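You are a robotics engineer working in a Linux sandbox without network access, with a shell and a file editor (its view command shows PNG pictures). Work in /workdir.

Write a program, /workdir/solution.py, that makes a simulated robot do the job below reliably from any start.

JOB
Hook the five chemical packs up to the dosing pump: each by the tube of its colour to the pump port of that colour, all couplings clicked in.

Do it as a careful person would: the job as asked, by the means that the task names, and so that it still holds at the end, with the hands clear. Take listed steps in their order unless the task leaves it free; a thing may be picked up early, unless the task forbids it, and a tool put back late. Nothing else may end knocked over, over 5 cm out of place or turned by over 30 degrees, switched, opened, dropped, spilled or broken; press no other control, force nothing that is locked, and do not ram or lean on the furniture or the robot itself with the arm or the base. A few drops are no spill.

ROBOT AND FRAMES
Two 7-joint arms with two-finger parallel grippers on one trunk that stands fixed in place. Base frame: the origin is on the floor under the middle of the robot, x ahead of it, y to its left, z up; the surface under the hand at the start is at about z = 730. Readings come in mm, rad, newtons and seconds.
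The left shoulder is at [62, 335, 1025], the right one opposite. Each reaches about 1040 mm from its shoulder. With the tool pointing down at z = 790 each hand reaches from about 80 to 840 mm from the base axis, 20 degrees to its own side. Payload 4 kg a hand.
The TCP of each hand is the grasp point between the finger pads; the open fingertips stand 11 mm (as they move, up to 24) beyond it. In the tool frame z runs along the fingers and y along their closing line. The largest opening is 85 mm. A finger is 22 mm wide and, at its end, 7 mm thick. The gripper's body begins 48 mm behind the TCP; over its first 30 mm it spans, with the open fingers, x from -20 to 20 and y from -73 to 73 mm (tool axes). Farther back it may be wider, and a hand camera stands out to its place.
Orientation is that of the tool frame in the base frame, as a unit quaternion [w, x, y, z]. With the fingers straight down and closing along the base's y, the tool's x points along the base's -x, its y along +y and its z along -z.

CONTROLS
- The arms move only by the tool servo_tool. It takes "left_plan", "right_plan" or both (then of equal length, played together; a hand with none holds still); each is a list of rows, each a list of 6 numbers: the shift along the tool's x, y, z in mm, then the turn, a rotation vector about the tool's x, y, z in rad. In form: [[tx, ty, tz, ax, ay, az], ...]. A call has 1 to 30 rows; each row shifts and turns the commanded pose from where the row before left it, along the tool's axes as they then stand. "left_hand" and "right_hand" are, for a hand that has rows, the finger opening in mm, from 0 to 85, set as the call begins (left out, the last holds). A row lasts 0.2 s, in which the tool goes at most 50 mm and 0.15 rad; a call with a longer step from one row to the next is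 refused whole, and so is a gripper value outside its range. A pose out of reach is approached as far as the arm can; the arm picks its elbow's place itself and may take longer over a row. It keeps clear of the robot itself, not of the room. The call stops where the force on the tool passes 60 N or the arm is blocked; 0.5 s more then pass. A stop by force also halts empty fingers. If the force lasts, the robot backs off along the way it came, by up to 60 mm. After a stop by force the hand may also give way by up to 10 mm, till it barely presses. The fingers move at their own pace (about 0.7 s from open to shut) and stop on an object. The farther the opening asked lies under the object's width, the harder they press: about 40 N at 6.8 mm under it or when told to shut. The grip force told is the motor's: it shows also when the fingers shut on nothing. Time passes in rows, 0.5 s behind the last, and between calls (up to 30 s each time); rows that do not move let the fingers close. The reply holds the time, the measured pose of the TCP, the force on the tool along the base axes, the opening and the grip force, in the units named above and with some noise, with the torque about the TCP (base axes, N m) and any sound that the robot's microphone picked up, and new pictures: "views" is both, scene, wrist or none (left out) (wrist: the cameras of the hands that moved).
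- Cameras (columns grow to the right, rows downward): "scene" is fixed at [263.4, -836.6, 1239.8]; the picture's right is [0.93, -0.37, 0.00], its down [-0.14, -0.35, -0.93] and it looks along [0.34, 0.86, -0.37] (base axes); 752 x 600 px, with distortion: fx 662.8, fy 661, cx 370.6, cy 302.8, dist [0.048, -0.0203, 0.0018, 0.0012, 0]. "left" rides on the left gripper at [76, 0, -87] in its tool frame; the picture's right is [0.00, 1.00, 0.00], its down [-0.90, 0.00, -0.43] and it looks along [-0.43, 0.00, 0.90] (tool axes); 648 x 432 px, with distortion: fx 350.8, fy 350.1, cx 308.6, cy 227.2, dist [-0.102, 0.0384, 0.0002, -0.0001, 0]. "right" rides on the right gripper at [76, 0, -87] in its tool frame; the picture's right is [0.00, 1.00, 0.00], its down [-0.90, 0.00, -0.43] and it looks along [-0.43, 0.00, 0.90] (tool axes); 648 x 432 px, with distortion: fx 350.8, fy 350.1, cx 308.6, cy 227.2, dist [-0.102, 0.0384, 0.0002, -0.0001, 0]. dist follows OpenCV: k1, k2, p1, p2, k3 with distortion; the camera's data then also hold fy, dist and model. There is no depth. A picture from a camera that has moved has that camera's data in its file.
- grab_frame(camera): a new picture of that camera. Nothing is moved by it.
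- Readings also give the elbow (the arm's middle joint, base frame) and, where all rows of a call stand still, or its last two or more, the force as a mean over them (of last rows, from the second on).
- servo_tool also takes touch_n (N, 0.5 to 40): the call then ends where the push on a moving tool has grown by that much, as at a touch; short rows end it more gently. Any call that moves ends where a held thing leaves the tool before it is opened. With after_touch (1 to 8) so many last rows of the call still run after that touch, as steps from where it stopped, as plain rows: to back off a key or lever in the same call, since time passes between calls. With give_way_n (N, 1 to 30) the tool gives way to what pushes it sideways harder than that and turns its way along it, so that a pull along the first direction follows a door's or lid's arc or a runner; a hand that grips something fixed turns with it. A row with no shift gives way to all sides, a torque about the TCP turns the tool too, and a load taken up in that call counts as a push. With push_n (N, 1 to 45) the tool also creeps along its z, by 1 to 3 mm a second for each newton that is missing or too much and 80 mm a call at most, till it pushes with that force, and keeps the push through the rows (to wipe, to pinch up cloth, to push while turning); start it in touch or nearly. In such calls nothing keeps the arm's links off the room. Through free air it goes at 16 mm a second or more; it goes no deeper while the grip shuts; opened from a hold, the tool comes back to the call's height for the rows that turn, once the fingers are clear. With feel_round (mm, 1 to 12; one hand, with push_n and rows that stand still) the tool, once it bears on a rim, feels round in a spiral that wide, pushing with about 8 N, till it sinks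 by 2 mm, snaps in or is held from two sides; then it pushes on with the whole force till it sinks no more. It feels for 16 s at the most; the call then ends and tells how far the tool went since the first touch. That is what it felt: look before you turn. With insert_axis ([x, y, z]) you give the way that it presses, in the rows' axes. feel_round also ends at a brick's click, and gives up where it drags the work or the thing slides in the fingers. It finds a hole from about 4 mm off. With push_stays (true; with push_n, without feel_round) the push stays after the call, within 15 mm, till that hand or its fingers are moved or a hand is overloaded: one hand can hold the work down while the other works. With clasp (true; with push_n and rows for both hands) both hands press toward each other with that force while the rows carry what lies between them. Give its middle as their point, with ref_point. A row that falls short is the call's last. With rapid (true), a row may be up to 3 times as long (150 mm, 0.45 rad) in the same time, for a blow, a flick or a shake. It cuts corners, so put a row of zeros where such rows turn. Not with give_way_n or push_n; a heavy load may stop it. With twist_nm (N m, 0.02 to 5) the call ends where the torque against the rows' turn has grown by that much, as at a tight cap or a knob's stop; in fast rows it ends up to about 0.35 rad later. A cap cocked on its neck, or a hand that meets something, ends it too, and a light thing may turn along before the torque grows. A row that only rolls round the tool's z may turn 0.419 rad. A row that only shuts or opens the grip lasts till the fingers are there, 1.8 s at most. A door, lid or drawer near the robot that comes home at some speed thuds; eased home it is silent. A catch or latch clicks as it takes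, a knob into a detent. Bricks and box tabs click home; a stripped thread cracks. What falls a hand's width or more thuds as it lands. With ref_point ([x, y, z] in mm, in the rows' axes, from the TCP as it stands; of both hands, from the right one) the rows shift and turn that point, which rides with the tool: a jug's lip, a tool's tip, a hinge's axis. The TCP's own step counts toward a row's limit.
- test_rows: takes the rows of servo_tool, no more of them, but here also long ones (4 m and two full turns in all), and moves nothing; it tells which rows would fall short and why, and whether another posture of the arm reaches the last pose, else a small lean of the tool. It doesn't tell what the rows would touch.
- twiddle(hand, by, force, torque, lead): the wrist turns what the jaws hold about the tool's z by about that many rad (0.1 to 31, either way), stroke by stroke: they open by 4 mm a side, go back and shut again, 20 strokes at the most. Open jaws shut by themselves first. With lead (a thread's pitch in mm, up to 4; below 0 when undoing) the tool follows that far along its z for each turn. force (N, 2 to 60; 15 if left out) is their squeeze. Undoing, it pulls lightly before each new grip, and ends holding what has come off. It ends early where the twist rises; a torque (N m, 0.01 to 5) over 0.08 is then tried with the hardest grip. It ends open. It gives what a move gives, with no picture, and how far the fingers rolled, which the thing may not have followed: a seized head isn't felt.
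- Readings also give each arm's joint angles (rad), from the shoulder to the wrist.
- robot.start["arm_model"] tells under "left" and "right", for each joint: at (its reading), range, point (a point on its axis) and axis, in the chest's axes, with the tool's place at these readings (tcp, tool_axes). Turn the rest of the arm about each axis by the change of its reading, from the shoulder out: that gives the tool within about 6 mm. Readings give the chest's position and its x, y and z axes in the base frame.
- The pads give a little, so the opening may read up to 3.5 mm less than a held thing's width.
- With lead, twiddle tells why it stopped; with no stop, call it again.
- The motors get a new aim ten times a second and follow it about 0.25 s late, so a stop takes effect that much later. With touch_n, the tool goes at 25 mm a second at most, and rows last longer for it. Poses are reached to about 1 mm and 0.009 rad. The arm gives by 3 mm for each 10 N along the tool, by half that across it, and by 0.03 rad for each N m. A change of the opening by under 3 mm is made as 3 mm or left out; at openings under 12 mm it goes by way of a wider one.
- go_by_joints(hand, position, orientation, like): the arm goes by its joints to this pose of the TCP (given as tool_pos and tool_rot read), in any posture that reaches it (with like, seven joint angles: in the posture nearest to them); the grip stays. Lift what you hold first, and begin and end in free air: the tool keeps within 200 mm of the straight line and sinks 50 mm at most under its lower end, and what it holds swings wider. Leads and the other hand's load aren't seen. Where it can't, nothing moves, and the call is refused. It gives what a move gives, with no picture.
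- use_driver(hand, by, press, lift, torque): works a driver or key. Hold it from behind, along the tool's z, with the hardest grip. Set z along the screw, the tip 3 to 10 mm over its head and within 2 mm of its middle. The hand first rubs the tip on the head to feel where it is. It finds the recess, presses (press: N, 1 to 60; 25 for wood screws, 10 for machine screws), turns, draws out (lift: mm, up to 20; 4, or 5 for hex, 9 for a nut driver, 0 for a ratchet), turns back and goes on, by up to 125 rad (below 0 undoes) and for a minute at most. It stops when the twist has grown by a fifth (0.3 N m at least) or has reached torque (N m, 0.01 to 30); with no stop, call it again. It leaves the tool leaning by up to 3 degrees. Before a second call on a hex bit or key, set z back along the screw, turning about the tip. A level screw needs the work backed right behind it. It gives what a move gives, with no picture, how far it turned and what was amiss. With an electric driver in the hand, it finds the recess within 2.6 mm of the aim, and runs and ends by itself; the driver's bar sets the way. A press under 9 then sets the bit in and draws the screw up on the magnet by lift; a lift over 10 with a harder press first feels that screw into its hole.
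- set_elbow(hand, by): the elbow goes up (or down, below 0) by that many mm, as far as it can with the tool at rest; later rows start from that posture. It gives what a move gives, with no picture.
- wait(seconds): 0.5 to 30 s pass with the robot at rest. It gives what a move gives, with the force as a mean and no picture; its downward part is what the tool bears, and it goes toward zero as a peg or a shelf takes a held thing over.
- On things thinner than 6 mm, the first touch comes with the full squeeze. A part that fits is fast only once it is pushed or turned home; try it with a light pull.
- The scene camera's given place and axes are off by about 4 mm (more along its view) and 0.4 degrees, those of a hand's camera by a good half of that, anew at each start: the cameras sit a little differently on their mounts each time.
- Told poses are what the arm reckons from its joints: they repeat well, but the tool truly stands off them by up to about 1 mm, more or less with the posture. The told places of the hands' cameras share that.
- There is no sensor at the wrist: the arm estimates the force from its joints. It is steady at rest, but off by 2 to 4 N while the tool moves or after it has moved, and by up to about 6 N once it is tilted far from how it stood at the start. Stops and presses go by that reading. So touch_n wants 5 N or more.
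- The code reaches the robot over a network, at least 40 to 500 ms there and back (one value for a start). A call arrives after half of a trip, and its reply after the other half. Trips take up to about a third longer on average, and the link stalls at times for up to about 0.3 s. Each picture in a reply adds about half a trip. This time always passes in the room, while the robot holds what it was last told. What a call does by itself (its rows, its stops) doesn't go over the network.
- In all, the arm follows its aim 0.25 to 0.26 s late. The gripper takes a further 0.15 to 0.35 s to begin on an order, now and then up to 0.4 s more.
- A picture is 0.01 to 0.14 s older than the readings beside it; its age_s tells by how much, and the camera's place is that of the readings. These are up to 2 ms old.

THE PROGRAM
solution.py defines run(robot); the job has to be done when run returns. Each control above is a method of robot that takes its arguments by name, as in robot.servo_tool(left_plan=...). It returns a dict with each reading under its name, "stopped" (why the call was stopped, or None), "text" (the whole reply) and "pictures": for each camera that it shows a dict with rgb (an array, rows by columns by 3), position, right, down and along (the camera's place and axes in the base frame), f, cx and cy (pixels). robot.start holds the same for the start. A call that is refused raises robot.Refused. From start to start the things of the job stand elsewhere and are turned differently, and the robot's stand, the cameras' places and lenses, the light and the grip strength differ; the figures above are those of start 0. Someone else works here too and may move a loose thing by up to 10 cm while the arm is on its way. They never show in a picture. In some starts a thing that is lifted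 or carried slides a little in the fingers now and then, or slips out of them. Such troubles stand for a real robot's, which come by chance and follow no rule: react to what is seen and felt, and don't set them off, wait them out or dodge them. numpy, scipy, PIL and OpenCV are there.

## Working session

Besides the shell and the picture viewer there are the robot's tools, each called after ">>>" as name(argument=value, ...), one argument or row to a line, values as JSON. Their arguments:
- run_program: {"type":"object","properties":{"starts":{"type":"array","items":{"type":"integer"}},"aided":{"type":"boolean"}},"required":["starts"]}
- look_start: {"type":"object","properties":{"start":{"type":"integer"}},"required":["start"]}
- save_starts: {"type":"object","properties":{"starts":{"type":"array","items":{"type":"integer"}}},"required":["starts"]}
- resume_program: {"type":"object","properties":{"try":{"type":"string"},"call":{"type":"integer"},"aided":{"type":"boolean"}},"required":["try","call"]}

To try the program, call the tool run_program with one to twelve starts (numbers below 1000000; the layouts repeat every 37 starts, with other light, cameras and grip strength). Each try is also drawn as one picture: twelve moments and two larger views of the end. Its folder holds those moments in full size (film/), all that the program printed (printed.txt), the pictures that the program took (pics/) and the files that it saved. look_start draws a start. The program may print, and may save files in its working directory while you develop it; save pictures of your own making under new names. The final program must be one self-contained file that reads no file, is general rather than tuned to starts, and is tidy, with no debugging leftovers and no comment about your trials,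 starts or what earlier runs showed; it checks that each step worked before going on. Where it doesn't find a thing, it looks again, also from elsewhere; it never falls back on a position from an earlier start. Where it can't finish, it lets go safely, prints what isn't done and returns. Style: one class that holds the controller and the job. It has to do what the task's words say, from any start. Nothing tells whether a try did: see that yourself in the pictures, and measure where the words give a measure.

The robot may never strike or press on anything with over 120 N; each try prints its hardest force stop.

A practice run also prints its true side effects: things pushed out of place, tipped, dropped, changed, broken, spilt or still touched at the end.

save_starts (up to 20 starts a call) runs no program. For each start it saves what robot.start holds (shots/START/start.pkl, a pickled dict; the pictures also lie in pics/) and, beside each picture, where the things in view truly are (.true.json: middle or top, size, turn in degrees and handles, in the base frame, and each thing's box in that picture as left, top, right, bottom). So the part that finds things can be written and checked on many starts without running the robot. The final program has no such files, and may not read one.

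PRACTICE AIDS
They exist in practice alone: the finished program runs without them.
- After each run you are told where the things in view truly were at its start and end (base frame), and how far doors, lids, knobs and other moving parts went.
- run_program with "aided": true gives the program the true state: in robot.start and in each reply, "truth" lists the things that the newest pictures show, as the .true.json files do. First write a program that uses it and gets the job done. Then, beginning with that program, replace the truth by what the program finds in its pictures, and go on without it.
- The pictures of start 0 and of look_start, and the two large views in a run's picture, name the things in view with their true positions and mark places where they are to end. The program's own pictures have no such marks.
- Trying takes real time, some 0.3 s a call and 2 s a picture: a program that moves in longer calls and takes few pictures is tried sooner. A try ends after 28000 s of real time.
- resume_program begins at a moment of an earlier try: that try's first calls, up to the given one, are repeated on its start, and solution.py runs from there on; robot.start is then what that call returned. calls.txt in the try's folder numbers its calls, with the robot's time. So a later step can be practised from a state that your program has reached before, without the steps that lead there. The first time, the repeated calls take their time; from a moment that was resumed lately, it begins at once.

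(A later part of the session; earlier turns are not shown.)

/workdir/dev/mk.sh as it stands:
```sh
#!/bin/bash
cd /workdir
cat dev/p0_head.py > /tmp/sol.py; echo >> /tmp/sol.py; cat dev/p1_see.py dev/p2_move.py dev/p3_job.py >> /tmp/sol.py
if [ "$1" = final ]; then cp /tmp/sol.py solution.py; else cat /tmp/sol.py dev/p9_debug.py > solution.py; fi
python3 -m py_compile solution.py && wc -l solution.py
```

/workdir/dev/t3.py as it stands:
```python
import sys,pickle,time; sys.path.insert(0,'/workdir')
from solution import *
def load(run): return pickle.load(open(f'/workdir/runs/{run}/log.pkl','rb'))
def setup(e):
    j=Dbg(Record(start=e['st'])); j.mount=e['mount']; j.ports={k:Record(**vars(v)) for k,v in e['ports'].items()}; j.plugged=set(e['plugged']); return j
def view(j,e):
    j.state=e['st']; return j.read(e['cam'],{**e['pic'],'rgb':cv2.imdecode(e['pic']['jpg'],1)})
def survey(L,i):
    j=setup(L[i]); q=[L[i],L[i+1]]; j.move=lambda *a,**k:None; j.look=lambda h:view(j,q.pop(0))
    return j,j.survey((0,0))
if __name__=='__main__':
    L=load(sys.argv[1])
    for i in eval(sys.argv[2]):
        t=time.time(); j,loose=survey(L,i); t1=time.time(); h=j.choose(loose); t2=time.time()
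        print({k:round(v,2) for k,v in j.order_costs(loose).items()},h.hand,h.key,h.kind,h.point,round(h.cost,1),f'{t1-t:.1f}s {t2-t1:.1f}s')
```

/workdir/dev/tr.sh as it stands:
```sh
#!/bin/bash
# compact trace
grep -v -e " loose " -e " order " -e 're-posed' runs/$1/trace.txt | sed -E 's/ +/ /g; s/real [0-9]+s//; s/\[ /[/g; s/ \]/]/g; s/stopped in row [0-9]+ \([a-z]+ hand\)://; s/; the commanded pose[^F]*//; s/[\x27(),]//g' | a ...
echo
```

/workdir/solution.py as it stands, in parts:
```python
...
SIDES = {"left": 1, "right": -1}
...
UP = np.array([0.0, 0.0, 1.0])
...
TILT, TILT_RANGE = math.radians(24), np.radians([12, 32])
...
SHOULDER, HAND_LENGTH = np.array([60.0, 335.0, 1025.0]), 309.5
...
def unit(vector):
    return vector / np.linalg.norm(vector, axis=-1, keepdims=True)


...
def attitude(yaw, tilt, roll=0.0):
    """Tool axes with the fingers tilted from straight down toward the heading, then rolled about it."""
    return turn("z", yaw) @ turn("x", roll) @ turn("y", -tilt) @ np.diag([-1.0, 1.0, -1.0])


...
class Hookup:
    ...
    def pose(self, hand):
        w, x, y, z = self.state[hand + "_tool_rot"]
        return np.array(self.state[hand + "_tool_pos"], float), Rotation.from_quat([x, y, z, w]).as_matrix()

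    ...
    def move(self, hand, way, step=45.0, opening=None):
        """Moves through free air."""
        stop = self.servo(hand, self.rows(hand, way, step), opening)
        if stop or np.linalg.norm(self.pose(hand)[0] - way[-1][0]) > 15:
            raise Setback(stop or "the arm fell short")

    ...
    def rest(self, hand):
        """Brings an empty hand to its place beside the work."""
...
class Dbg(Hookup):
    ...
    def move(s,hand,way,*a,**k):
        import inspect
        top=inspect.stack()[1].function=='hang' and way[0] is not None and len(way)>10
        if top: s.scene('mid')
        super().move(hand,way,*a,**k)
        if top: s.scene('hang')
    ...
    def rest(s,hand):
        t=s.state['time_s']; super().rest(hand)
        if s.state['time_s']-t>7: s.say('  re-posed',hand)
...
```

View /workdir/runs/017_start9/film.png

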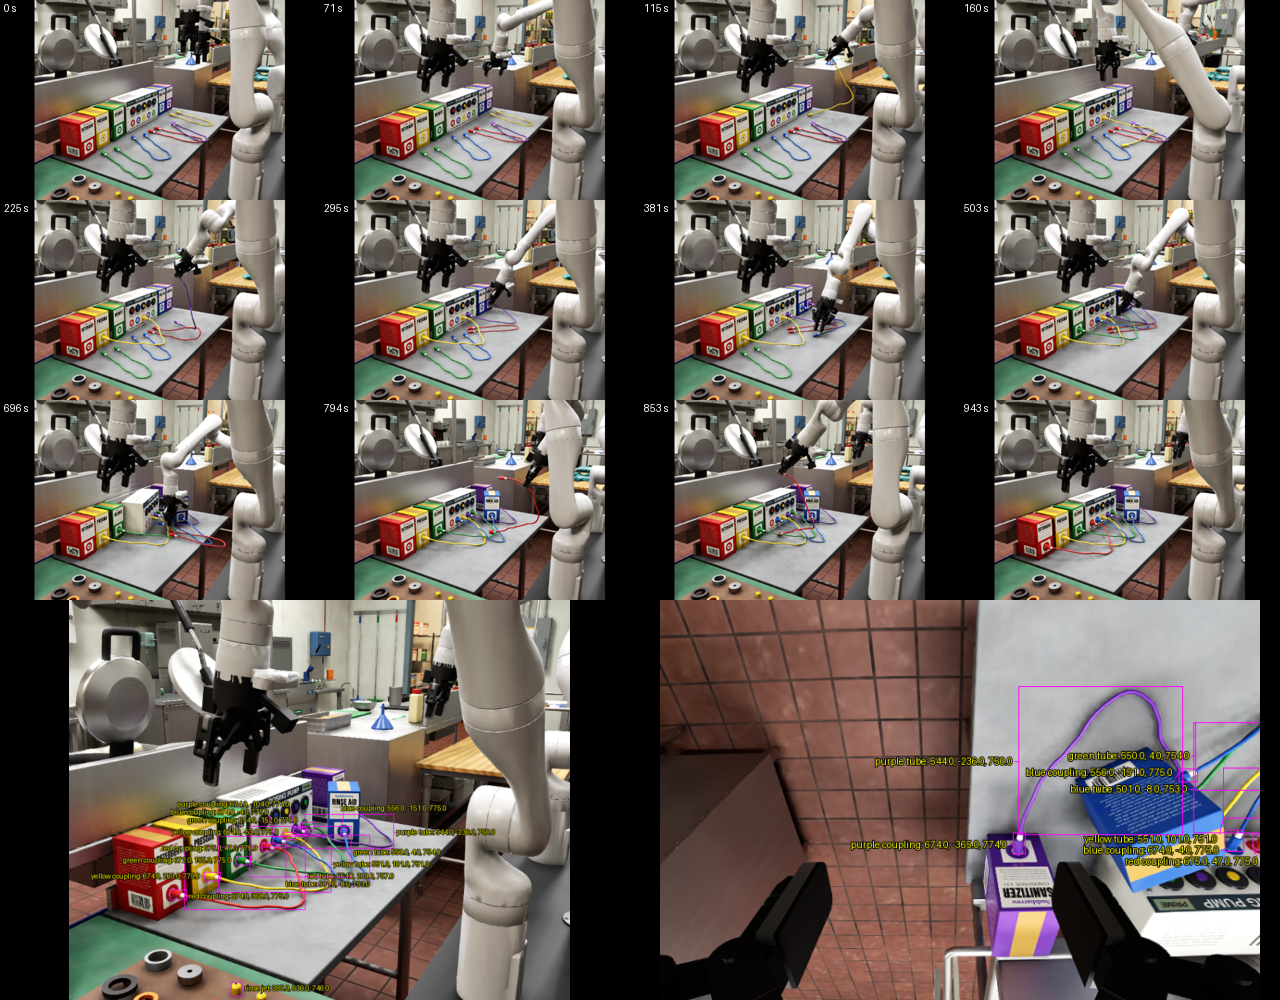

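```bash
cd /workdir; for s in 0 1 3 6 7 8 9; do echo "== $s"; dev/tr.sh 017_start$s | cut -c1-260; done
```

```text
== 0
|mount L [-3.7 -0.3 0.4] [-2.1 0.8 1.] 9|mount R [-2.9 -1.8 -0.8] [-3.3 0.2 -2.6] 10
[73s p12] L red pack tilted [685 42] c0.1 |take tilted d1 y-34 o28 c0.1 w14 p2.8|hang bend -1.0 side -1.0 yaw 0 spot [641 167 737]| PUSH 0 0 28 ok
[138s p19] L red pump tube [611 165] c4.7 |take tube d0 y-37 o19 c4.6 w4.3 p-2.0|servo left None thud w 85 [542 186 1053]
[166s p23] L red pump tube [558 60] c4.4 |take tube d0 y-64 o19 c4.4 w4.3 p0.2|servo left None thud w 84 [541 186 1055]
[198s p27] L red pump tilted [635 75] c0.2 |take tilted d1 y-50 o28 c0.2 w14 p-5.7|PUSH 0 0 28 ok
[235s p34] R purple pump tilted [640 -99] c0.7 |take tilted d1 y46 o28 c0.2 w14 p4.3|hang bend -1.0 side -1.0 yaw 0 spot [485 -363 737]| PUSH 0 0 28 ok
[301s p41] R purple pack tilted [518 -283] c0.3 |take tilted d1 y-92 o28 c0.3 w16 p3.5|PUSH 0 0 28 False snap end [9. -3. -2.7]| PUSH 0 2 35 False snap end [-7.1 -0.3 0.4]| PUSH 0 -2.5 35 False snap end [-3. 1.3 -4.4]| PUSH 0 4 35 False snap end [2.9 0.7 -6.7]
[390s p54] R purple pack tilted [633 -374] c0.8 |take tilted d1 y-34 o28 c0.3 w14 p3.9|PUSH 0 0 28 False snap end [-7.9 1.5 1.6]| PUSH 0 2 35 ok
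[438s p63] R green pump tilted [651 254] c0.1 |take tilted d1 y35 o28 c0.1 w14 p2.3|hang bend 1.0 side 1.0 yaw 0 spot [626 7.9 737]| PUSH 0 0 28 ok
[507s p70] L green pack tilted [636 24] c0.1 |take tilted d1 y39 o28 c0.1 w14 p2.2|PUSH 0 0 28 ok
[544s p77] R yellow pump tilted [639 -311] c0.3 |take tilted d1 y-77 o28 c0.3 w14 p5.5|hang bend -1.0 side 1.0 yaw 45 spot [637 226 737]| PUSH 0 0 28 False snap end [-5.3 2.2 1.7]| PUSH 0 2 35 ok
[627s p86] L yellow pack tilted [631 227] c0.2 |take tilted d1 y41 o28 c0.1 w14 p-2.1|PUSH 0 0 28 ok
[659s p93] R blue pack tube [617 99] c5.1 |take tube d0 y38 o19 c5.2 w4.8 p0.0|hang bend 1.0 side 1.0 yaw 0 spot [627 6. 737]|servo right  the held thing L the toolF [-0.5 1.1 -0.6] w 0.0 [474 -44 917] |FAIL:  the held thing left the tool
[705s p97] R blue pack tube [684 -21] c4.5 |take tube d0 y7 o19 c4.6 w4.1 p-3.9|hang bend 1.0 side 1.0 yaw 0 spot [468 105 737]
[762s p101] R blue pack tilted [460 45] c0.3 |take tilted d1 y8 o28 c0.0 w14 p0.6|hang bend 1.0 side 1.0 yaw 0 spot [628 -44 737]| PUSH 0 0 28 ok
[825s p108] R blue pump tilted [664 -9.1] c0.3 |take tilted d1 y44 o28 c0.2 w15 p-1.8|PUSH 0 0 28 True snap end [-2.7 1.5 1.1]|END 10 
== 1
|mount L [-2.9 0.5 -3.] [1.3 -1. 1.3] 9|mount R [-0.7 -1. 4.2] [0.3 0.9 -0.7] 10
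[74s p12] R purple pack tilted [635 -161] c0.0 |take tilted d1 y12 o28 c0.0 w14 p1.9|hang bend 1.0 side 1.0 yaw 0 spot [512 -67 737] |FAIL: the arm fell |FAIL: the arm fell |FAIL: the arm fell |FAIL: the arm fell |FAIL: the arm fell |FAIL: the arm fell |FAIL: 
== 3
|mount L [-2.8 0.7 -2.1] [-0.9 2.4 0.6] 9|mount R [0.1 -1.8 -0.3] [-2.9 0.3 0.5] 10
[75s p12] R purple pack tilted [585 -181] c0.1 |take tilted d1 y-16 o28 c0.1 w14 p0.6|hang bend 1.0 side 1.0 yaw 0 spot [587 -216 737]| PUSH 0 0 28 ok
[145s p19] R purple pump tilted [580 -212] c0.2 |take tilted d1 y35 o28 c0.1 w14 p-1.6|PUSH 0 0 28 ok
[188s p26] L blue pump tilted [559 132] c0.1 |take tilted d1 y-25 o28 c0.1 w14 p0.8|hang bend -1.0 side -1.0 yaw -30 spot [577 -193 737]| PUSH 0 0 28 ok
[274s p36] R blue pack tilted [532 -217] c0.2 |take tilted d1 y-59 o28 c0.2 w15 p-5.8|PUSH 0 0 28 ok
[315s p43] L green pack tilted [626 301] c0.1 |take tilted d1 y-23 o28 c0.1 w14 p1.3|hang bend -1.0 side -1.0 yaw -15 spot [577 -113 737]| PUSH 0 0 28 ok
[388s p50] R green pump tilted [570 -147] c0.2 |take tilted d1 y-63 o28 c0.2 w15 p-8.1|PUSH 0 0 28 False snap end [-8.8 0.4 -1.]| PUSH 0 2 35 ok
[446s p59] L red pack tilted [608 40] c0.1 |take tilted d1 y-26 o28 c0.1 w14 p1.2|hang bend -1.0 side -1.0 yaw 0 spot [567 126 737]| PUSH 0 0 28 ok
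[527s p69] L red pump tilted [556 83] c2.3 |take tilted d1 y-71 o20 c2.4 w14 p-8.5|PUSH 0 0 28 ok
[580s p79] R yellow pump tilted [600 -296] c0.2 |take tilted d1 y-22 o28 c0.1 w14 p2.7|hang bend -1.0 side 1.0 yaw 30 spot [587 197 737]| PUSH 0 0 28 ok
[655s p86] L yellow pack tilted [542 177] c0.3 |take tilted d1 y79 o28 c0.3 w14 p-11|PUSH 0 0 28 True snap end [-0.7 -0.2 -0.4]|END 10 
== 6
|mount L [-0.4 -1.8 -3.3] [-2.1 4. 1.4] 9|mount R [-0.4 0.2 6.9] [-2.4 -1.5 0.2] 10
[74s p12] L red pack tilted [596 43] c0.0 |take tilted d1 y-3 o28 c0.0 w14 p1.8|hang bend -1.0 side -1.0 yaw 0 spot [536 108 737]| PUSH 0 0 28 ok
[140s p19] L red pump tilted [509 134] c0.2 |take tilted d1 y-53 o28 c0.2 w14 p2.5|PUSH 0 0 28 False snap end [-6.1 1.9 0.2]| PUSH 0 2 35 ok
[191s p28] R yellow pump tilted [645 -245] c0.3 |take tilted d1 y19 o28 c0.1 w14 p3.7|hang bend 1.0 side 1.0 yaw 0 spot [517 108 737]| PUSH 0 0 28 True snap end [1.6 0.4 -1.1] |FAIL: the arm fell |FAIL: the arm fell |FAIL: the arm fell |FAIL: the arm fell |FAI
== 7
|mount L [-4.6 0.9 0.8] [0.9 4.1 -0.2] 9|mount R [0.5 -0.7 -5.4] [1.9 0.4 -0.4] 10
[70s p12] L red pack tilted [624 64] c0.0 |take tilted d1 y-1 o28 c0.0 w14 p2.5|hang bend -1.0 side -1.0 yaw 0 spot [574 90 737]| PUSH 0 0 28 ok
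[138s p19] L red pump tilted [559 97] c0.2 |take tilted d1 y-50 o28 c0.2 w14 p-3.1|PUSH 0 0 28 ok
[175s p26] R yellow pump tilted [553 -307] c0.1 |take tilted d1 y-19 o28 c0.1 w14 p1.3|hang bend 1.0 side 1.0 yaw 15 spot [576 80 737]| PUSH 0 0 28 ok
[249s p33] L yellow pack tilted [579 117] c0.2 |take tilted d1 y47 o28 c0.2 w14 p-7.5|PUSH 0 0 28 ok
[292s p40] R purple pack tilted [559 -151] c0.1 |take tilted d1 y-19 o28 c0.1 w14 p0.7|hang bend 1.0 side 1.0 yaw 0 spot [566 -209 737]| PUSH 0 0 28 ok
[359s p47] R purple pump tilted [566 -198] c0.2 |take tilted d1 y44 o28 c0.2 w14 p1.3|PUSH 0 0 28 ok
[395s p54] R blue pack tilted [639 170] c0.1 |take tilted d1 y7 o28 c0.0 w14 p2.2|hang bend 1.0 side 1.0 yaw 0 spot [557 -38 737]| PUSH 0 0 28 ok
[465s p61] R blue pump tilted [546 -37] c0.2 |take tilted d1 y56 o28 c0.2 w14 p1.1|PUSH 0 0 28 ok
[505s p68] L green pack tilted [583 357] c0.7 |take tilted d1 y-14 o28 c0.0 w14 p1.4|hang bend -1.0 side -1.0 yaw -15 spot [567 -108 737]| PUSH 0 0 28 True snap end [1.8 0.2 -0.9] |FAIL: the arm fell |FAIL: the arm fell |FAIL: the arm fell |FAIL: the arm fell 
== 8
|mount L [-0.2 -1. -3.9] [-3.4 2.4 1.6] 8|mount R [2. 4.2 -3.1] [-0.8 0.2 1.2] 10
[77s p12] R purple pack tilted [514 -74] c0.0 |take tilted d1 y-11 o28 c0.0 w15 p0.7|hang bend 1.0 side 1.0 yaw 0 spot [536 -157 737]| PUSH 0 0 28 ok
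[144s p19] R purple pump tilted [529 -158] c0.1 |take tilted d1 y26 o28 c0.1 w14 p0.9|PUSH 0 0 28 ok
[182s p26] L red pack tilted [554 126] c0.0 |take tilted d1 y-14 o28 c0.1 w14 p1.3|hang bend -1.0 side -1.0 yaw 0 spot [546 175 737]| PUSH 0 0 28 ok
[254s p33] L red pump tilted [494 161] c0.2 |take tilted d1 y-58 o28 c0.2 w14 p-3.8|PUSH 0 0 28 ok
[294s p40] R yellow pump tilted [462 -125] c1.0 |take tilted d1 y16 o28 c1.7 w14 p1.9|hang bend 1.0 side 1.0 yaw 45 spot [546 306 737]|touch 8.0 [8. 7.2 -225]|touch 6.0 [-6.5 0.7 13] |FAIL: the tube is caught
[329s p45] L green pack tube [504 405] c4.4 |take tube d0 y2 o19 c4.3 w4.7 p-0.4|hang bend -1.0 side -1.0 yaw 0 spot [486 66 737]|servo left None thud w 17 [476 258 824] |FAIL: the arm fell |FAIL: the arm fell |FAIL: the arm fell |FAIL: the arm fell |FAIL: the
== 9
|mount L [-0.2 0.5 3.1] [2.5 -3.2 -0.9] 8|mount R [0.7 1.2 0.7] [-1.5 -0.4 -0.5] 10
[83s p12] R yellow pump tilted [603 -335] c0.5 |take tilted d1 y-14 o28 c0.6 w14 p2.4|hang bend 1.0 side 1.0 yaw 0 spot [419 97 737]| PUSH 0 0 28 ok
[156s p19] L yellow pack tilted [453 130] c0.2 |take tilted d1 y62 o28 c0.2 w14 p2.1|PUSH 0 0 28 ok
[198s p26] R purple pump tilted [536 -131] c2.2 |take tilted d1 y-43 o20 c2.4 w14 p3.6|hang bend -1.0 side -1.0 yaw 0 spot [554 -322 737]| PUSH 0 0 28 ok
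[267s p33] R purple pack tilted [552 -319] c0.1 |take tilted d1 y-35 o28 c0.1 w14 p0.8|PUSH 0 0 28 ok
[303s p40] R blue pack tilted [590 70] c0.1 |take tilted d1 y-32 o28 c0.1 w14 p1.7|hang bend 1.0 side 1.0 yaw 0 spot [437 -2.4 737]| PUSH 0 0 28 ok
[369s p47] R blue pump tilted [460 -1.1] c0.3 |take tilted d1 y73 o28 c0.3 w14 p1.1|PUSH 0 0 28 ok
[408s p54] L green pack tilted [636 322] c0.1 |take tilted d1 y-18 o28 c0.1 w14 p2.2|hang bend -1.0 side -1.0 yaw -30 spot [596 -152 737]| PUSH 0 0 28 ok
[480s p61] R green pump tilted [564 -179] c0.2 |take tilted d1 y-63 o28 c0.2 w15 p-11|PUSH 0 0 28 ok
[518s p68] L red pack tilted [587 18] c5.4 |take tilted d1 y45 o28 c5.4 |FAIL: another tube is between the fingers
[543s p73] L red pack tilted [587 18] c7.9 |take tilted d1 y45 o28 c7.9 |FAIL: another tube is between the fingers
[568s p78] L red pump tube [617 -13] c6.6 |take tube d0 y56 o11 c7.4 w5.2 p0.2|hang bend 1.0 side 1.0 yaw 0 spot [537 327 737]|touch 8.0 [10 5.5 -62]|servo left None pop w 3.5 [440 66 789] |FAIL: the tube is caught
[627s p88] R blue pump tube [518 -120] c4.4  |FAIL: the coupling is harder to get at than it seemed
[643s p92] R blue pump tube [566 -59 739] c5.7 |take tube d0 y-24 o19 c5.7 w4.9 p10 
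[676s p96] R blue pump tube [458 -32] c4.5 |take tube d0 y23 o19 c4.3 w4.3 p0.1|touch 6.0 [-0.1 0.6 13]
[707s p100] R blue pump tilted [566 -40] c0.2 |take tilted d1 y-9 o20 c3.1 w14 p-12|servo right None None w 14 [567 -97 842]| PUSH 0 0 28 False end [35 4.3 -0.4]|servo right None None w 14 [601 -87 841]| PUSH 0 2 35 ok
[766s p109] L red pack tube [469 43] c4.8 |take tube d0 y9 o19 c5.1 w4.3 p10|hang bend -1.0 side -1.0 yaw 0 spot [587 75 737]|touch 6.0 [0.9 -0.5 4.6]
[824s p113] L red pack tilted [592 163] c0.1 |take tilted d1 y8 o28 c0.0 w14 p1.5|hang bend -1.0 side -1.0 yaw 0 spot [467 235 737]| PUSH 0 0 28 ok
[890s p120] L red pump tilted [520 184] c1.1 |take tilted d1 y-58 o24 c0.5 w14 p3.3|PUSH 0 0 28 True snap end [-1.1 -1.3 -0.1]|END 10 
```

```bash
cd /workdir; python3 dev/t5.py; cat dev/x_common.py; cat dev/x2.py; sed -n 28,45p runs/017_start1/calls.txt | cut -c1-200
```

```text
[ 450  335 1325]  | y0 t16 d671 e352 [-0.6  0.2 -0.9 -3.  -1.9] [-0.9  0.3 -1.5 -2.6 -2. ] | y0 t16 d671 e352 [-0.6  0.2 -0.9 -3.  -1.9] [-0.9  0.3 -1.5 -2.6 -2. ]
[ 560  335 1325]  | y0 t32 d655 e365 [-0.6  0.2 -0.8 -2.9 -1.5] [-0.9  0.3 -1.5 -2.5 -1.6] | y0 t32 d655 e365 [-0.6  0.2 -0.8 -2.9 -1.5] [-0.9  0.3 -1.5 -2.5 -1.6]
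[ 700  335 1325]  | y0 t48 d652 e419 [-0.4  0.3 -0.6 -2.8 -1.1] [-0.6  0.4 -1.3 -2.4 -1.2] | y0 t48 d652 e419 [-0.4  0.3 -0.6 -2.8 -1.1] [-0.6  0.4 -1.3 -2.4 -1.2]
[ 450  100 1325]  | y-0 t30 d658 e364 [ 0.2  0.2 -0.8 -2.6 -1.7] [-0.1  0.3 -1.5 -2.2 -1.9] | y-19 t26 d663 e360 [ 0.   0.2 -0.8 -2.8 -1.7] [-0.2  0.3 -1.5 -2.5 -1.8]
[ 600  100 1325]  | y-0 t44 d659 e414 [ 0.3  0.3 -0.6 -2.5 -1.4] [-0.   0.4 -1.3 -2.1 -1.6] | y-14 t42 d656 e401 [ 0.1  0.3 -0.6 -2.7 -1.3] [-0.2  0.4 -1.3 -2.3 -1.4]
[ 700  100 1325]  | y-0 t56 d653 e453 [ 0.3  0.4 -0.5 -2.3 -1.1] [-0.   0.5 -1.2 -1.9 -1.3] | y-12 t52 d660 e447 [ 0.2  0.4 -0.5 -2.6 -1. ] [-0.1  0.5 -1.2 -2.2 -1.2]
[ 500 -100 1325]  | y-0 t58 d660 e472 [ 0.9  0.4 -0.5 -2.  -1.5] [ 0.7  0.5 -1.1 -1.6 -1.7] | y-27 t46 d660 e423 [ 0.6  0.3 -0.6 -2.5 -1.3] [ 0.3  0.4 -1.2 -2.1 -1.4]
[ 650 -150 1325]  | y-0 t76 d678 e567 [ 0.9  0.7 -0.4 -1.7 -1.2] [ 0.7  0.7 -0.9 -1.3 -1.4] | y-24 t66 d655 e498 [ 0.6  0.5 -0.4 -2.2 -0.8] [ 0.4  0.6 -1.  -1.8 -1. ]
[ 600  500 1325]  | y0 t40 d657 e396 [-0.9  0.3 -0.6  3.1 -1.3] [-1.2  0.4 -1.3 -2.8 -1.4] | y10 t40 d651 e386 [-0.8  0.2 -0.7 -3.  -1.3] [-1.1  0.4 -1.4 -2.6 -1.4]
[ 400  335 1100]  | y0 t6 d491 e310 [-1.5  0.2 -1.7 -3.  -1.4] [-1.3  0.4 -1.9 -2.7 -1.5] | y0 t6 d491 e310 [-1.5  0.2 -1.7 -3.  -1.4] [-1.3  0.4 -1.9 -2.7 -1.5]
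[ 400  100 1100]  | y-0 t12 d523 e365 [-0.2  0.2 -1.1 -2.8 -1.3] [-0.3  0.5 -1.6 -2.5 -1.5] | y-21 t10 d524 e364 [-0.2  0.2 -1.1 -2.9 -1.3] [-0.4  0.5 -1.6 -2.6 -1.5]
[ 400 -100 1100]  | y-0 t24 d603 e489 [ 0.8  0.5 -0.5 -2.5 -1.4] [ 0.5  0.6 -1.1 -2.2 -1.6] | y-31 t24 d565 e441 [ 0.6  0.3 -0.6 -2.7 -1.1] [ 0.3  0.5 -1.3 -2.3 -1.3]
[ 550 -100 1100]  | y-0 t28 d655 e560 [ 0.7  0.6 -0.4 -2.5 -1.4] [ 0.5  0.7 -0.9 -2.1 -1.5] | y-25 t24 d644 e540 [ 0.6  0.6 -0.4 -2.7 -1.2] [ 0.4  0.7 -1.  -2.3 -1.4]
vi27 vi49 vi29 vi46 vi22 vi25 vi52 vi27 vi47 vi26 su36 su44 lo41 ta20 ta20 li20 li9 su17 su35 lo18 ta20 ta16 li2 li-1 su12 su36 lo33 ta24 ta26 li41 li38 li37 li40 li39 su45 su44 lo37 ta23 ta24 li32 li30 su40 su44 lo45 ta45 ta43 li35 li35 su44 su39 lo37 ta22 ta25 li31 li29 li28 li27 su37 su44 lo44 ta39 ta38 li35 li32 li30 li37 li29 su40 su36 lo37
vi32 vi53 vi33 vi51 vi25 vi31 vi57 vi32 vi51 vi26 su42 su40 lo41 ta42 ta38 li28 li27 su38 su42 lo31 ta43 su37 su41 lo30 ta48 su37 su41 lo34 ta45 ta44 li26 li26 su35 su40 lo39 ta47 ta42 li5 li3 su18 su35 lo26 ta10 ta8 li25 li23 li24 li26 li26 li26 li26 li26 su33 su29 lo36 ta9 ta-4 li23 li23 li23 li24 su34 su35 lo39 ta41 ta40 li22 li18 su30 su35

def restore(robot, run, idx):
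    L=pickle.load(open(f'/workdir/runs/{run}/log.pkl','rb')); e=L[idx]
    j=Dbg(robot); j.state=robot.wait(seconds=0.5); j.mount=e['mount']; j.ports=e['ports']; j.plugged=e['plugged']
    if e['hold']:
        j.holding=Record(**e['hold']); j.holding.coupling=Record(**j.holding.coupling)
    return j
def where(j,hand,name):
    t=j.robot.grab_frame(camera=hand)['truth']; t=t['things'] if isinstance(t,dict) else t
    p=j.pose(hand)[0]; t=min([a for a in t if name in a['name']],key=lambda a:np.linalg.norm(a['centre']-p)); return t['centre'],t['yaw'],t['tilt']

def snap(j,hand,name,tag):
    o=j.robot.grab_frame(camera='scene'); p=o['pictures']['scene']; t=o['truth']; t=t['things'] if isinstance(t,dict) else t
    j.log.append(dict(cam='scene',tag=tag,pic={**{k:v for k,v in p.items() if k!='rgb'},'jpg':cv2.imencode('.png',p['rgb'])[1]},truth=t))
    print(tag,f"{j.state['time_s']:.1f}",j.pose(hand)[0],[(a['centre'],a.get('yaw'),a.get('tilt')) for a in t if a['name']==name+' coupling'],[a['corners'] for a in t if a['name']==name+' tube' and tag=='hang'],np.round(j.state[hand+'_joint angles'],1))
def trial(j,hand,colour,pick,land,tilt=55):
    loose=j.survey((0,0)); j.rest('right' if hand=='left' else 'left')
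    c=pick([c for c in loose if c.colour==colour],key=lambda c:c.centre[1])
    key=(colour,'pack'); h=j.best_hold(hand,c,key); h=j.best_hold(hand,j.look_closer(h),key); j.take(h)
    p,R=j.pose(hand); yaw=h.yaw; T=math.radians(tilt)
    x=min(p[0],j.row()[0]-100)
    for z in (850,1000,1150,1250,1330):
        f=min(1,(z-750)/400)
        j.move(hand,[(np.array([x,p[1],z]),attitude(yaw*(1-f),TILT+(T-TILT)*f))],30); snap(j,hand,colour,f'up{z}')
    j.state=j.robot.wait(seconds=0.7); snap(j,hand,colour,'hang')
    j.move(hand,[(np.array([land[0]+40,land[1],1330]),attitude(0,T))],25); snap(j,hand,colour,'moved')
    j.state=j.robot.wait(seconds=0.7); snap(j,hand,colour,'hang')
    j.state=j.robot.wait(seconds=2); snap(j,hand,colour,'hang')
    for dx,z,t in ((40,1270,tilt),(10,1220,tilt),(-40,1160,45),(-100,1080,35),(-130,980,24),(-60,860,24)):
        j.move(hand,[(np.array([land[0]+dx,land[1]+(1270-z)*land[2],z]),attitude(0,math.radians(t)))],20); snap(j,hand,colour,f'down{z}')
    j.feel(hand,j.finger_pose(np.array([land[0],land[1]+430*land[2],737]),0,TILT),6,5); j.let_go()
def run(robot):
    j=restore(robot,'015_start0',11)
    try:
        trial(j,'left','green',min,(620,380,-0.25))
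        trial(j,'right','yellow',max,(620,-330,0.25))
        j.survey((0,0))
    except Exception: traceback.print_exc(file=__import__('sys').stdout)
    pickle.dump(j.log,open('log.pkl','wb'))
28 71.9 s grab_frame
29 73.8 s servo_tool
30 74.0 s grab_frame
31 78.5 s servo_tool
32 80.6 s servo_tool
33 80.8 s grab_frame
34 83.2 s servo_tool
35 83.4 s grab_frame
36 84.9 s servo_tool
37 86.8 s servo_tool
38 88.9 s servo_tool
39 89.2 s grab_frame
40 101.2 s servo_tool
41 104.3 s servo_tool
42 104.5 s grab_frame
43 110.5 s servo_tool
44 110.7 s grab_frame
45 117.6 s servo_tool
```

```bash
cd /workdir; cat > dev/x3.py <<'EOF'

def swivel(j,h):
    sd=SIDES[h]; p,R=j.pose(h); W=p-309.5*R[:,2]; Sh=SHOULDER*(1,sd,1); u=unit(W-Sh); up=unit(UP-u*u[2]); ou=np.cross(up,u)*sd; E=np.array(j.state[h+'_elbow'])-Sh
    return math.degrees(math.atan2(E@ou,E@up))
def show(j,h,tag): print(tag,f"t{j.state['time_s']:.0f}",j.pose(h)[0],f'sw{swivel(j,h):.0f}',np.round(j.state[h+'_joint angles'],1),np.round(j.state[h+'_contact_force']))
def lofty(h,pos):
    def cost(a):
        w=(pos-309.5*attitude(-SIDES[h]*a[0],a[1])[:,2])*(1,SIDES[h],1)-SHOULDER
        return max(0,np.linalg.norm(w)-660)+max(0,360-np.linalg.norm(w-421*UP))+17*abs(a[1]-TILT)+20*a[0]
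    y,t=min(itertools.product(np.radians(range(0,50,5)),np.radians(range(6,78,2))),key=cost)
    return pos,attitude(-SIDES[h]*y,t)
def run(robot):
    j=Dbg(robot); t0=time.time()
    for h in SIDES: j.rest(h)
    h='left'; show(j,h,'rest')
    r=robot.test_rows(left_plan=[[0,0,-100,0,0,0],[0,0,-300,0,0,0]]); print({k:v for k,v in r.items() if k not in('pictures','truth')})
    for a,b,c in (((520,60),(640,170),(560,400)),((520,330),(600,-100),(560,100)),((450,200),(520,420),(500,-50))):
        j.move(h,[(np.array([*a,900.]),attitude(0,TILT))]); show(j,h,'start')
        for z in (1000,1100,1200,1300):
            j.move(h,[lofty(h,np.array([*a,z*1.]))]); show(j,h,' up')
        for s in (0.5,1):
            j.move(h,[lofty(h,np.array([*(np.array(a)*(1-s)+s*np.array(b)),1310.]))]); show(j,h,' over')
        for s in np.linspace(0.2,1,5):
            j.move(h,[lofty(h,np.array([b[0]+(c[0]-b[0])*s-400*s*(1-s),b[1]+(c[1]-b[1])*s*s,1260-360*s]))]); show(j,h,' down')
        j.state=robot.set_elbow(hand=h,by=-60); show(j,h,'elbow'); print(j.state['text'][:200])
    print(time.time()-t0)
EOF
dev/mk.sh; cat dev/x3.py >> solution.py
```

```text
1114 solution.py
```

>>> run_program(
  starts=[3],
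  aided=true,
)

```text
start 3: the program ran to its end; ended at 100 s after 44 calls; force stops 0; side effects: none; picture: runs/018_start3/film.png
truly, at the start (base frame, mm): red tube middle [455.0, 53.0, 733.0]; red coupling middle [607.0, 39.0, 737.0], turned 63.0 degrees; red coupling middle [578.0, -18.0, 737.0], turned 63.0 degrees; yellow tube middle [455.0, -276.0, 733.0]; yellow coupling middle [602.0, -295.0, 737.0], turned 70.0 degrees; yellow coupling middle [581.0, -355.0, 737.0], turned 70.0 degrees; green tube middle [479.0, 328.0, 733.0]; green coupling middle [625.0, 302.0, 737.0], turned 67.0 degrees; green coupling middle [601.0, 243.0, 737.0], turned 67.0 degrees; blue tube middle [414.0, 165.0, 733.0]; blue coupling middle [558.0, 132.0, 737.0], turned 65.0 degrees; blue coupling middle [531.0, 74.0, 737.0], turned 65.0 degrees; purple tube middle [455.0, -110.0, 733.0]; purple coupling middle [603.0, -119.0, 737.0], turned 74.0 degrees; purple coupling middle [586.0, -181.0, 737.0], turned 74.0 degrees; delimer pack middle [742.0, 170.0, 810.0], turned -90.0 degrees
truly, at the end (base frame, mm): red tube middle [455.0, 53.0, 733.0]; red coupling middle [607.0, 39.0, 737.0], turned 63.0 degrees; red coupling middle [578.0, -18.0, 737.0], turned 63.0 degrees; yellow tube middle [455.0, -276.0, 733.0]; yellow coupling middle [602.0, -295.0, 737.0], turned 70.0 degrees; yellow coupling middle [581.0, -355.0, 737.0], turned 70.0 degrees; green tube middle [479.0, 328.0, 733.0]; green coupling middle [625.0, 302.0, 737.0], turned 67.0 degrees; green coupling middle [601.0, 243.0, 737.0], turned 67.0 degrees; blue tube middle [414.0, 165.0, 733.0]; blue coupling middle [558.0, 132.0, 737.0], turned 65.0 degrees; blue coupling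 middle [531.0, 74.0, 737.0], turned 65.0 degrees; purple tube middle [455.0, -110.0, 733.0]; purple coupling middle [603.0, -119.0, 737.0], turned 74.0 degrees; purple coupling middle [586.0, -181.0, 737.0], turned 74.0 degrees; dosing pump middle [723.0, -55.0, 815.0], turned -89.0 degrees
truly, parts that move: waffle iron lid turns from 0 (shut) to 100 (open) degrees: 100 at the start, 100 to 100 on the way, 100 at the end
519.7  331.  1100.4] sw50 [-1.   0.6 -1.7  1.6 -2.4 -1.4 -0.7] [ 0.  1. -1.]
 up t62 [ 520.4  330.7 1200.1] sw51 [-0.9  0.5 -1.6  1.2 -2.4 -1.6 -0.5] [-0.  2. -0.]
 up t63 [ 520.5  329.8 1300.4] sw52 [-0.8  0.4 -1.6  1.  -2.4 -1.8 -0.4] [-0.  0. -1.]
 over t65 [ 560.2  114.5 1307.5] sw44 [-0.   0.4 -1.3  0.9 -2.1 -1.7 -0.8] [-0.  1.  0.]
 over t67 [ 598.6  -99.4 1313.1] sw39 [ 0.6  0.6 -1.   0.9 -1.6 -1.5 -1.3] [2. 2. 0.]
 down t68 [ 529.3  -92.9 1187. ] sw47 [ 0.5  0.7 -1.1  0.9 -1.9 -1.7 -1.3] [1. 2. 1.]
 down t70 [ 487.2  -67.6 1116.2] sw50 [ 0.4  0.7 -1.2  1.1 -2.1 -1.6 -1.4] [ 0.  2. -1.]
 down t71 [ 479.9  -27.8 1043.4] sw47 [ 0.2  0.7 -1.3  1.4 -2.1 -1.5 -1.5] [-0.  3. -1.]
 down t72 [503.3  27.7 972. ] sw46 [ 0.   0.7 -1.3  1.7 -2.  -1.3 -1.6] [-1.  2.  0.]
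 down t74 [560.1 100.1 899.6] sw48 [-0.1  0.9 -1.2  1.8 -1.8 -1.1 -1.5] [-2.  2. -0.]
elbow t76 [560.  100.  899.8] sw65 [-0.2  1.  -1.4  1.8 -1.7 -1.4 -1.6] [-2.  3. -1.]
time_s: 75.7
left_tool_pos: [560.0, 100.0, 899.8]
left_tool_rot: [0.205, -0.002, 0.979, 0.0]
left_contact_force: [-1.5, 2.6, -0.7]
left_moment: [-0.35, -0.29, -0.03]
left_gripper_width: 85.1
left_grip
start t77 [450.2 200.4 900. ] sw63 [-0.5  0.9 -1.6  2.2 -1.7 -1.3 -1.8] [-1. -0. -2.]
 up t79 [ 450.2  200.2 1000.1] sw67 [-0.6  0.9 -1.8  1.9 -2.  -1.5 -1.4] [-1.  0. -0.]
 up t80 [ 450.   200.  1100.3] sw69 [-0.5  0.8 -1.9  1.6 -2.2 -1.7 -1.2] [-1.  2.  1.]
 up t82 [ 450.4  199.5 1200. ] sw57 [-0.5  0.6 -1.7  1.2 -2.4 -1.9 -1. ] [ 1.  1. -0.]
 up t83 [ 450.7  200.5 1300.1] sw49 [-0.4  0.4 -1.6  0.9 -2.4 -2.  -0.8] [ 1.  1. -2.]
 over t85 [ 484.7  310.5 1310.4] sw54 [-0.8  0.4 -1.7  0.9 -2.4 -1.9 -0.5] [-1.  0. -1.]
 over t86 [ 520.3  419.8 1310.9] sw65 [-1.   0.5 -1.8  0.9 -2.3 -1.8 -0.3] [-0.  1.  0.]
 down t88 [ 451.7  400.4 1187.3] sw60 [-1.1  0.6 -1.8  1.2 -2.4 -1.9 -0.5] [-0.  1. -0.]
 down t91 [ 415.7  344.6 1116.4] sw129 [-1.6  1.6 -2.4  2.3 -2.  -0.9 -0.1] [0. 2. 0.]
 down t94 [ 412.5  251.3 1044.4] sw39 [-0.9  0.5 -1.6  1.8 -2.6 -1.3 -0.8] [ 0.  0. -1.]
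 down t96 [438.9 118.3 972.2] sw26 [-0.2  0.4 -1.2  2.  -2.2 -0.9 -1.5] [1. 1. 1.]
 down t98 [500.9 -49.9 899.7] sw37 [ 0.4  0.8 -0.9  1.6 -2.  -1.1 -1.7] [-0.  1. -0.]
elbow t99 [500.9 -49.4 900.2] sw56 [ 0.2  1.  -1.2  1.6 -1.7 -1.3 -1.8] [ 0.  1. -0.]
time_s: 99.3
left_tool_pos: [500.9, -49.4, 900.2]
left_tool_rot: [0.209, -0.004, 0.978, -0.001]
left_contact_force: [0.4, 0.7, -0.1]
left_moment: [-0.06, 0.04, -0.01]
left_gripper_width: 85.1
left_gri
128.4620578289032
```

```bash
cd /workdir; head -45 runs/018_start3/printed.txt | cut -c1-700
```

```text
[14s p0]   re-posed left
[35s p0]   re-posed right
rest t35 [ 430.   480.  1080.1] sw45 [-1.5  0.5 -1.6  1.6 -2.6 -1.4 -0.2] [-2.  1. -1.]
{'stopped': None, 'text': 'left hand would fall short: row 2 (row 2: joint 6 at its end (1 is at the shoulder); short by 155.0 mm and 0.0 rad; no clear posture reaches the last pose from here)', 'left hand would fall short': 'row 2 (row 2: joint 6 at its end (1 is at the shoulder); short by 155.0 mm and 0.0 rad; no clear posture reaches the last pose from here)'}
start t39 [520.7  59.7 901.4] sw30 [ 0.1  0.7 -0.8  1.8 -2.  -0.9 -1.5] [-0.  1.  0.]
 up t40 [ 519.3   59.8 1001.1] sw30 [ 0.   0.5 -1.   1.6 -2.2 -1.1 -1.3] [-1.  2. -0.]
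 up t42 [ 520.1   60.2 1099.6] sw30 [ 0.   0.5 -1.   1.4 -2.4 -1.3 -1.1] [-1.  2. -1.]
 up t43 [ 520.1   60.1 1199.8] sw33 [ 0.1  0.4 -1.   1.1 -2.4 -1.6 -1. ] [-2.  1. -1.]
 up t44 [ 519.5   59.5 1299.9] sw30 [ 0.2  0.4 -1.   0.9 -2.3 -1.6 -0.9] [ 0.  0. -1.]
 over t46 [ 580.7  114.8 1310.2] sw30 [-0.   0.4 -1.1  1.  -2.3 -1.5 -0.8] [ 0.  1. -1.]
 over t47 [ 639.6  170.1 1309.7] sw33 [-0.2  0.4 -1.1  0.9 -2.3 -1.4 -0.7] [ 0.  1. -0.]
 down t49 [ 559.9  180.3 1188.4] sw30 [-0.3  0.4 -1.1  1.2 -2.5 -1.4 -0.7] [ 1.  2. -0.]
 down t50 [ 511.6  206.6 1115.5] sw21 [-0.6  0.3 -1.2  1.6 -2.6 -1.2 -0.7] [0. 1. 0.]
 down t51 [ 495.6  252.5 1043.9] sw23 [-0.7  0.3 -1.2  1.8 -2.6 -1.  -0.7] [-1.  1. -1.]
 down t53 [512.  316.9 972.2] sw22 [-0.8  0.4 -1.1  2.  -2.5 -0.6 -0.7] [0. 1. 1.]
 down t54 [560.  400.7 900.1] sw28 [-0.8  0.6 -0.9  2.  -2.2 -0.5 -0.6] [-1.  0. -0.]
elbow t56 [560.  400.7 900.5] sw48 [-1.   0.8 -1.3  2.  -1.9 -0.8 -0.9] [-1.  1.  1.]
time_s: 56.2
left_tool_pos: [560.0, 400.7, 900.5]
left_tool_rot: [0.205, 0.0, 0.979, 0.002]
left_contact_force: [-0.9, 0.8, 0.6]
left_moment: [-0.15, 0.04, -0.12]
left_gripper_width: 85.1
left_gripper
start t57 [518.9 330.8 900. ] sw43 [-0.9  0.7 -1.3  2.1 -1.8 -0.8 -1.2] [-1.  2. -1.]
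 up t59 [521.2 329.8 999.9] sw46 [-1.   0.6 -1.6  1.9 -2.1 -1.  -0.9] [ 1.  2. -0.]
 up t60 [ 519.7  331.  1100.4] sw50 [-1.   0.6 -1.7  1.6 -2.4 -1.4 -0.7] [ 0.  1. -1.]
 up t62 [ 520.4  330.7 1200.1] sw51 [-0.9  0.5 -1.6  1.2 -2.4 -1.6 -0.5] [-0.  2. -0.]
 up t63 [ 520.5  329.8 1300.4] sw52 [-0.8  0.4 -1.6  1.  -2.4 -1.8 -0.4] [-0.  0. -1.]
 over t65 [ 560.2  114.5 1307.5] sw44 [-0.   0.4 -1.3  0.9 -2.1 -1.7 -0.8] [-0.  1.  0.]
 over t67 [ 598.6  -99.4 1313.1] sw39 [ 0.6  0.6 -1.   0.9 -1.6 -1.5 -1.3] [2. 2. 0.]
 down t68 [ 529.3  -92.9 1187. ] sw47 [ 0.5  0.7 -1.1  0.9 -1.9 -1.7 -1.3] [1. 2. 1.]
 down t70 [ 487.2  -67.6 1116.2] sw50 [ 0.4  0.7 -1.2  1.1 -2.1 -1.6 -1.4] [ 0.  2. -1.]
 down t71 [ 479.9  -27.8 1043.4] sw47 [ 0.2  0.7 -1.3  1.4 -2.1 -1.5 -1.5] [-0.  3. -1.]
 down t72 [503.3  27.7 972. ] sw46 [ 0.   0.7 -1.3  1.7 -2.  -1.3 -1.6] [-1.  2.  0.]
 down t74 [560.1 100.1 899.6] sw48 [-0.1  0.9 -1.2  1.8 -1.8 -1.1 -1.5] [-2.  2. -0.]
elbow t76 [560.  100.  899.8] sw65 [-0.2  1.  -1.4  1.8 -1.7 -1.4 -1.6] [-2.  3. -1.]
time_s: 75.7
left_tool_pos: [560.0, 100.0, 899.8]
left_tool_rot: [0.205, -0.002, 0.979, 0.0]
left_contact_force: [-1.5, 2.6, -0.7]
left_moment: [-0.35, -0.29, -0.03]
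left_gripper_width: 85.1
left_grip
start t77 [450.2 200.4 900. ] sw63 [-0.5  0.9 -1.6  2.2 -1.7 -1.3 -1.8] [-1. -0. -2.]
```

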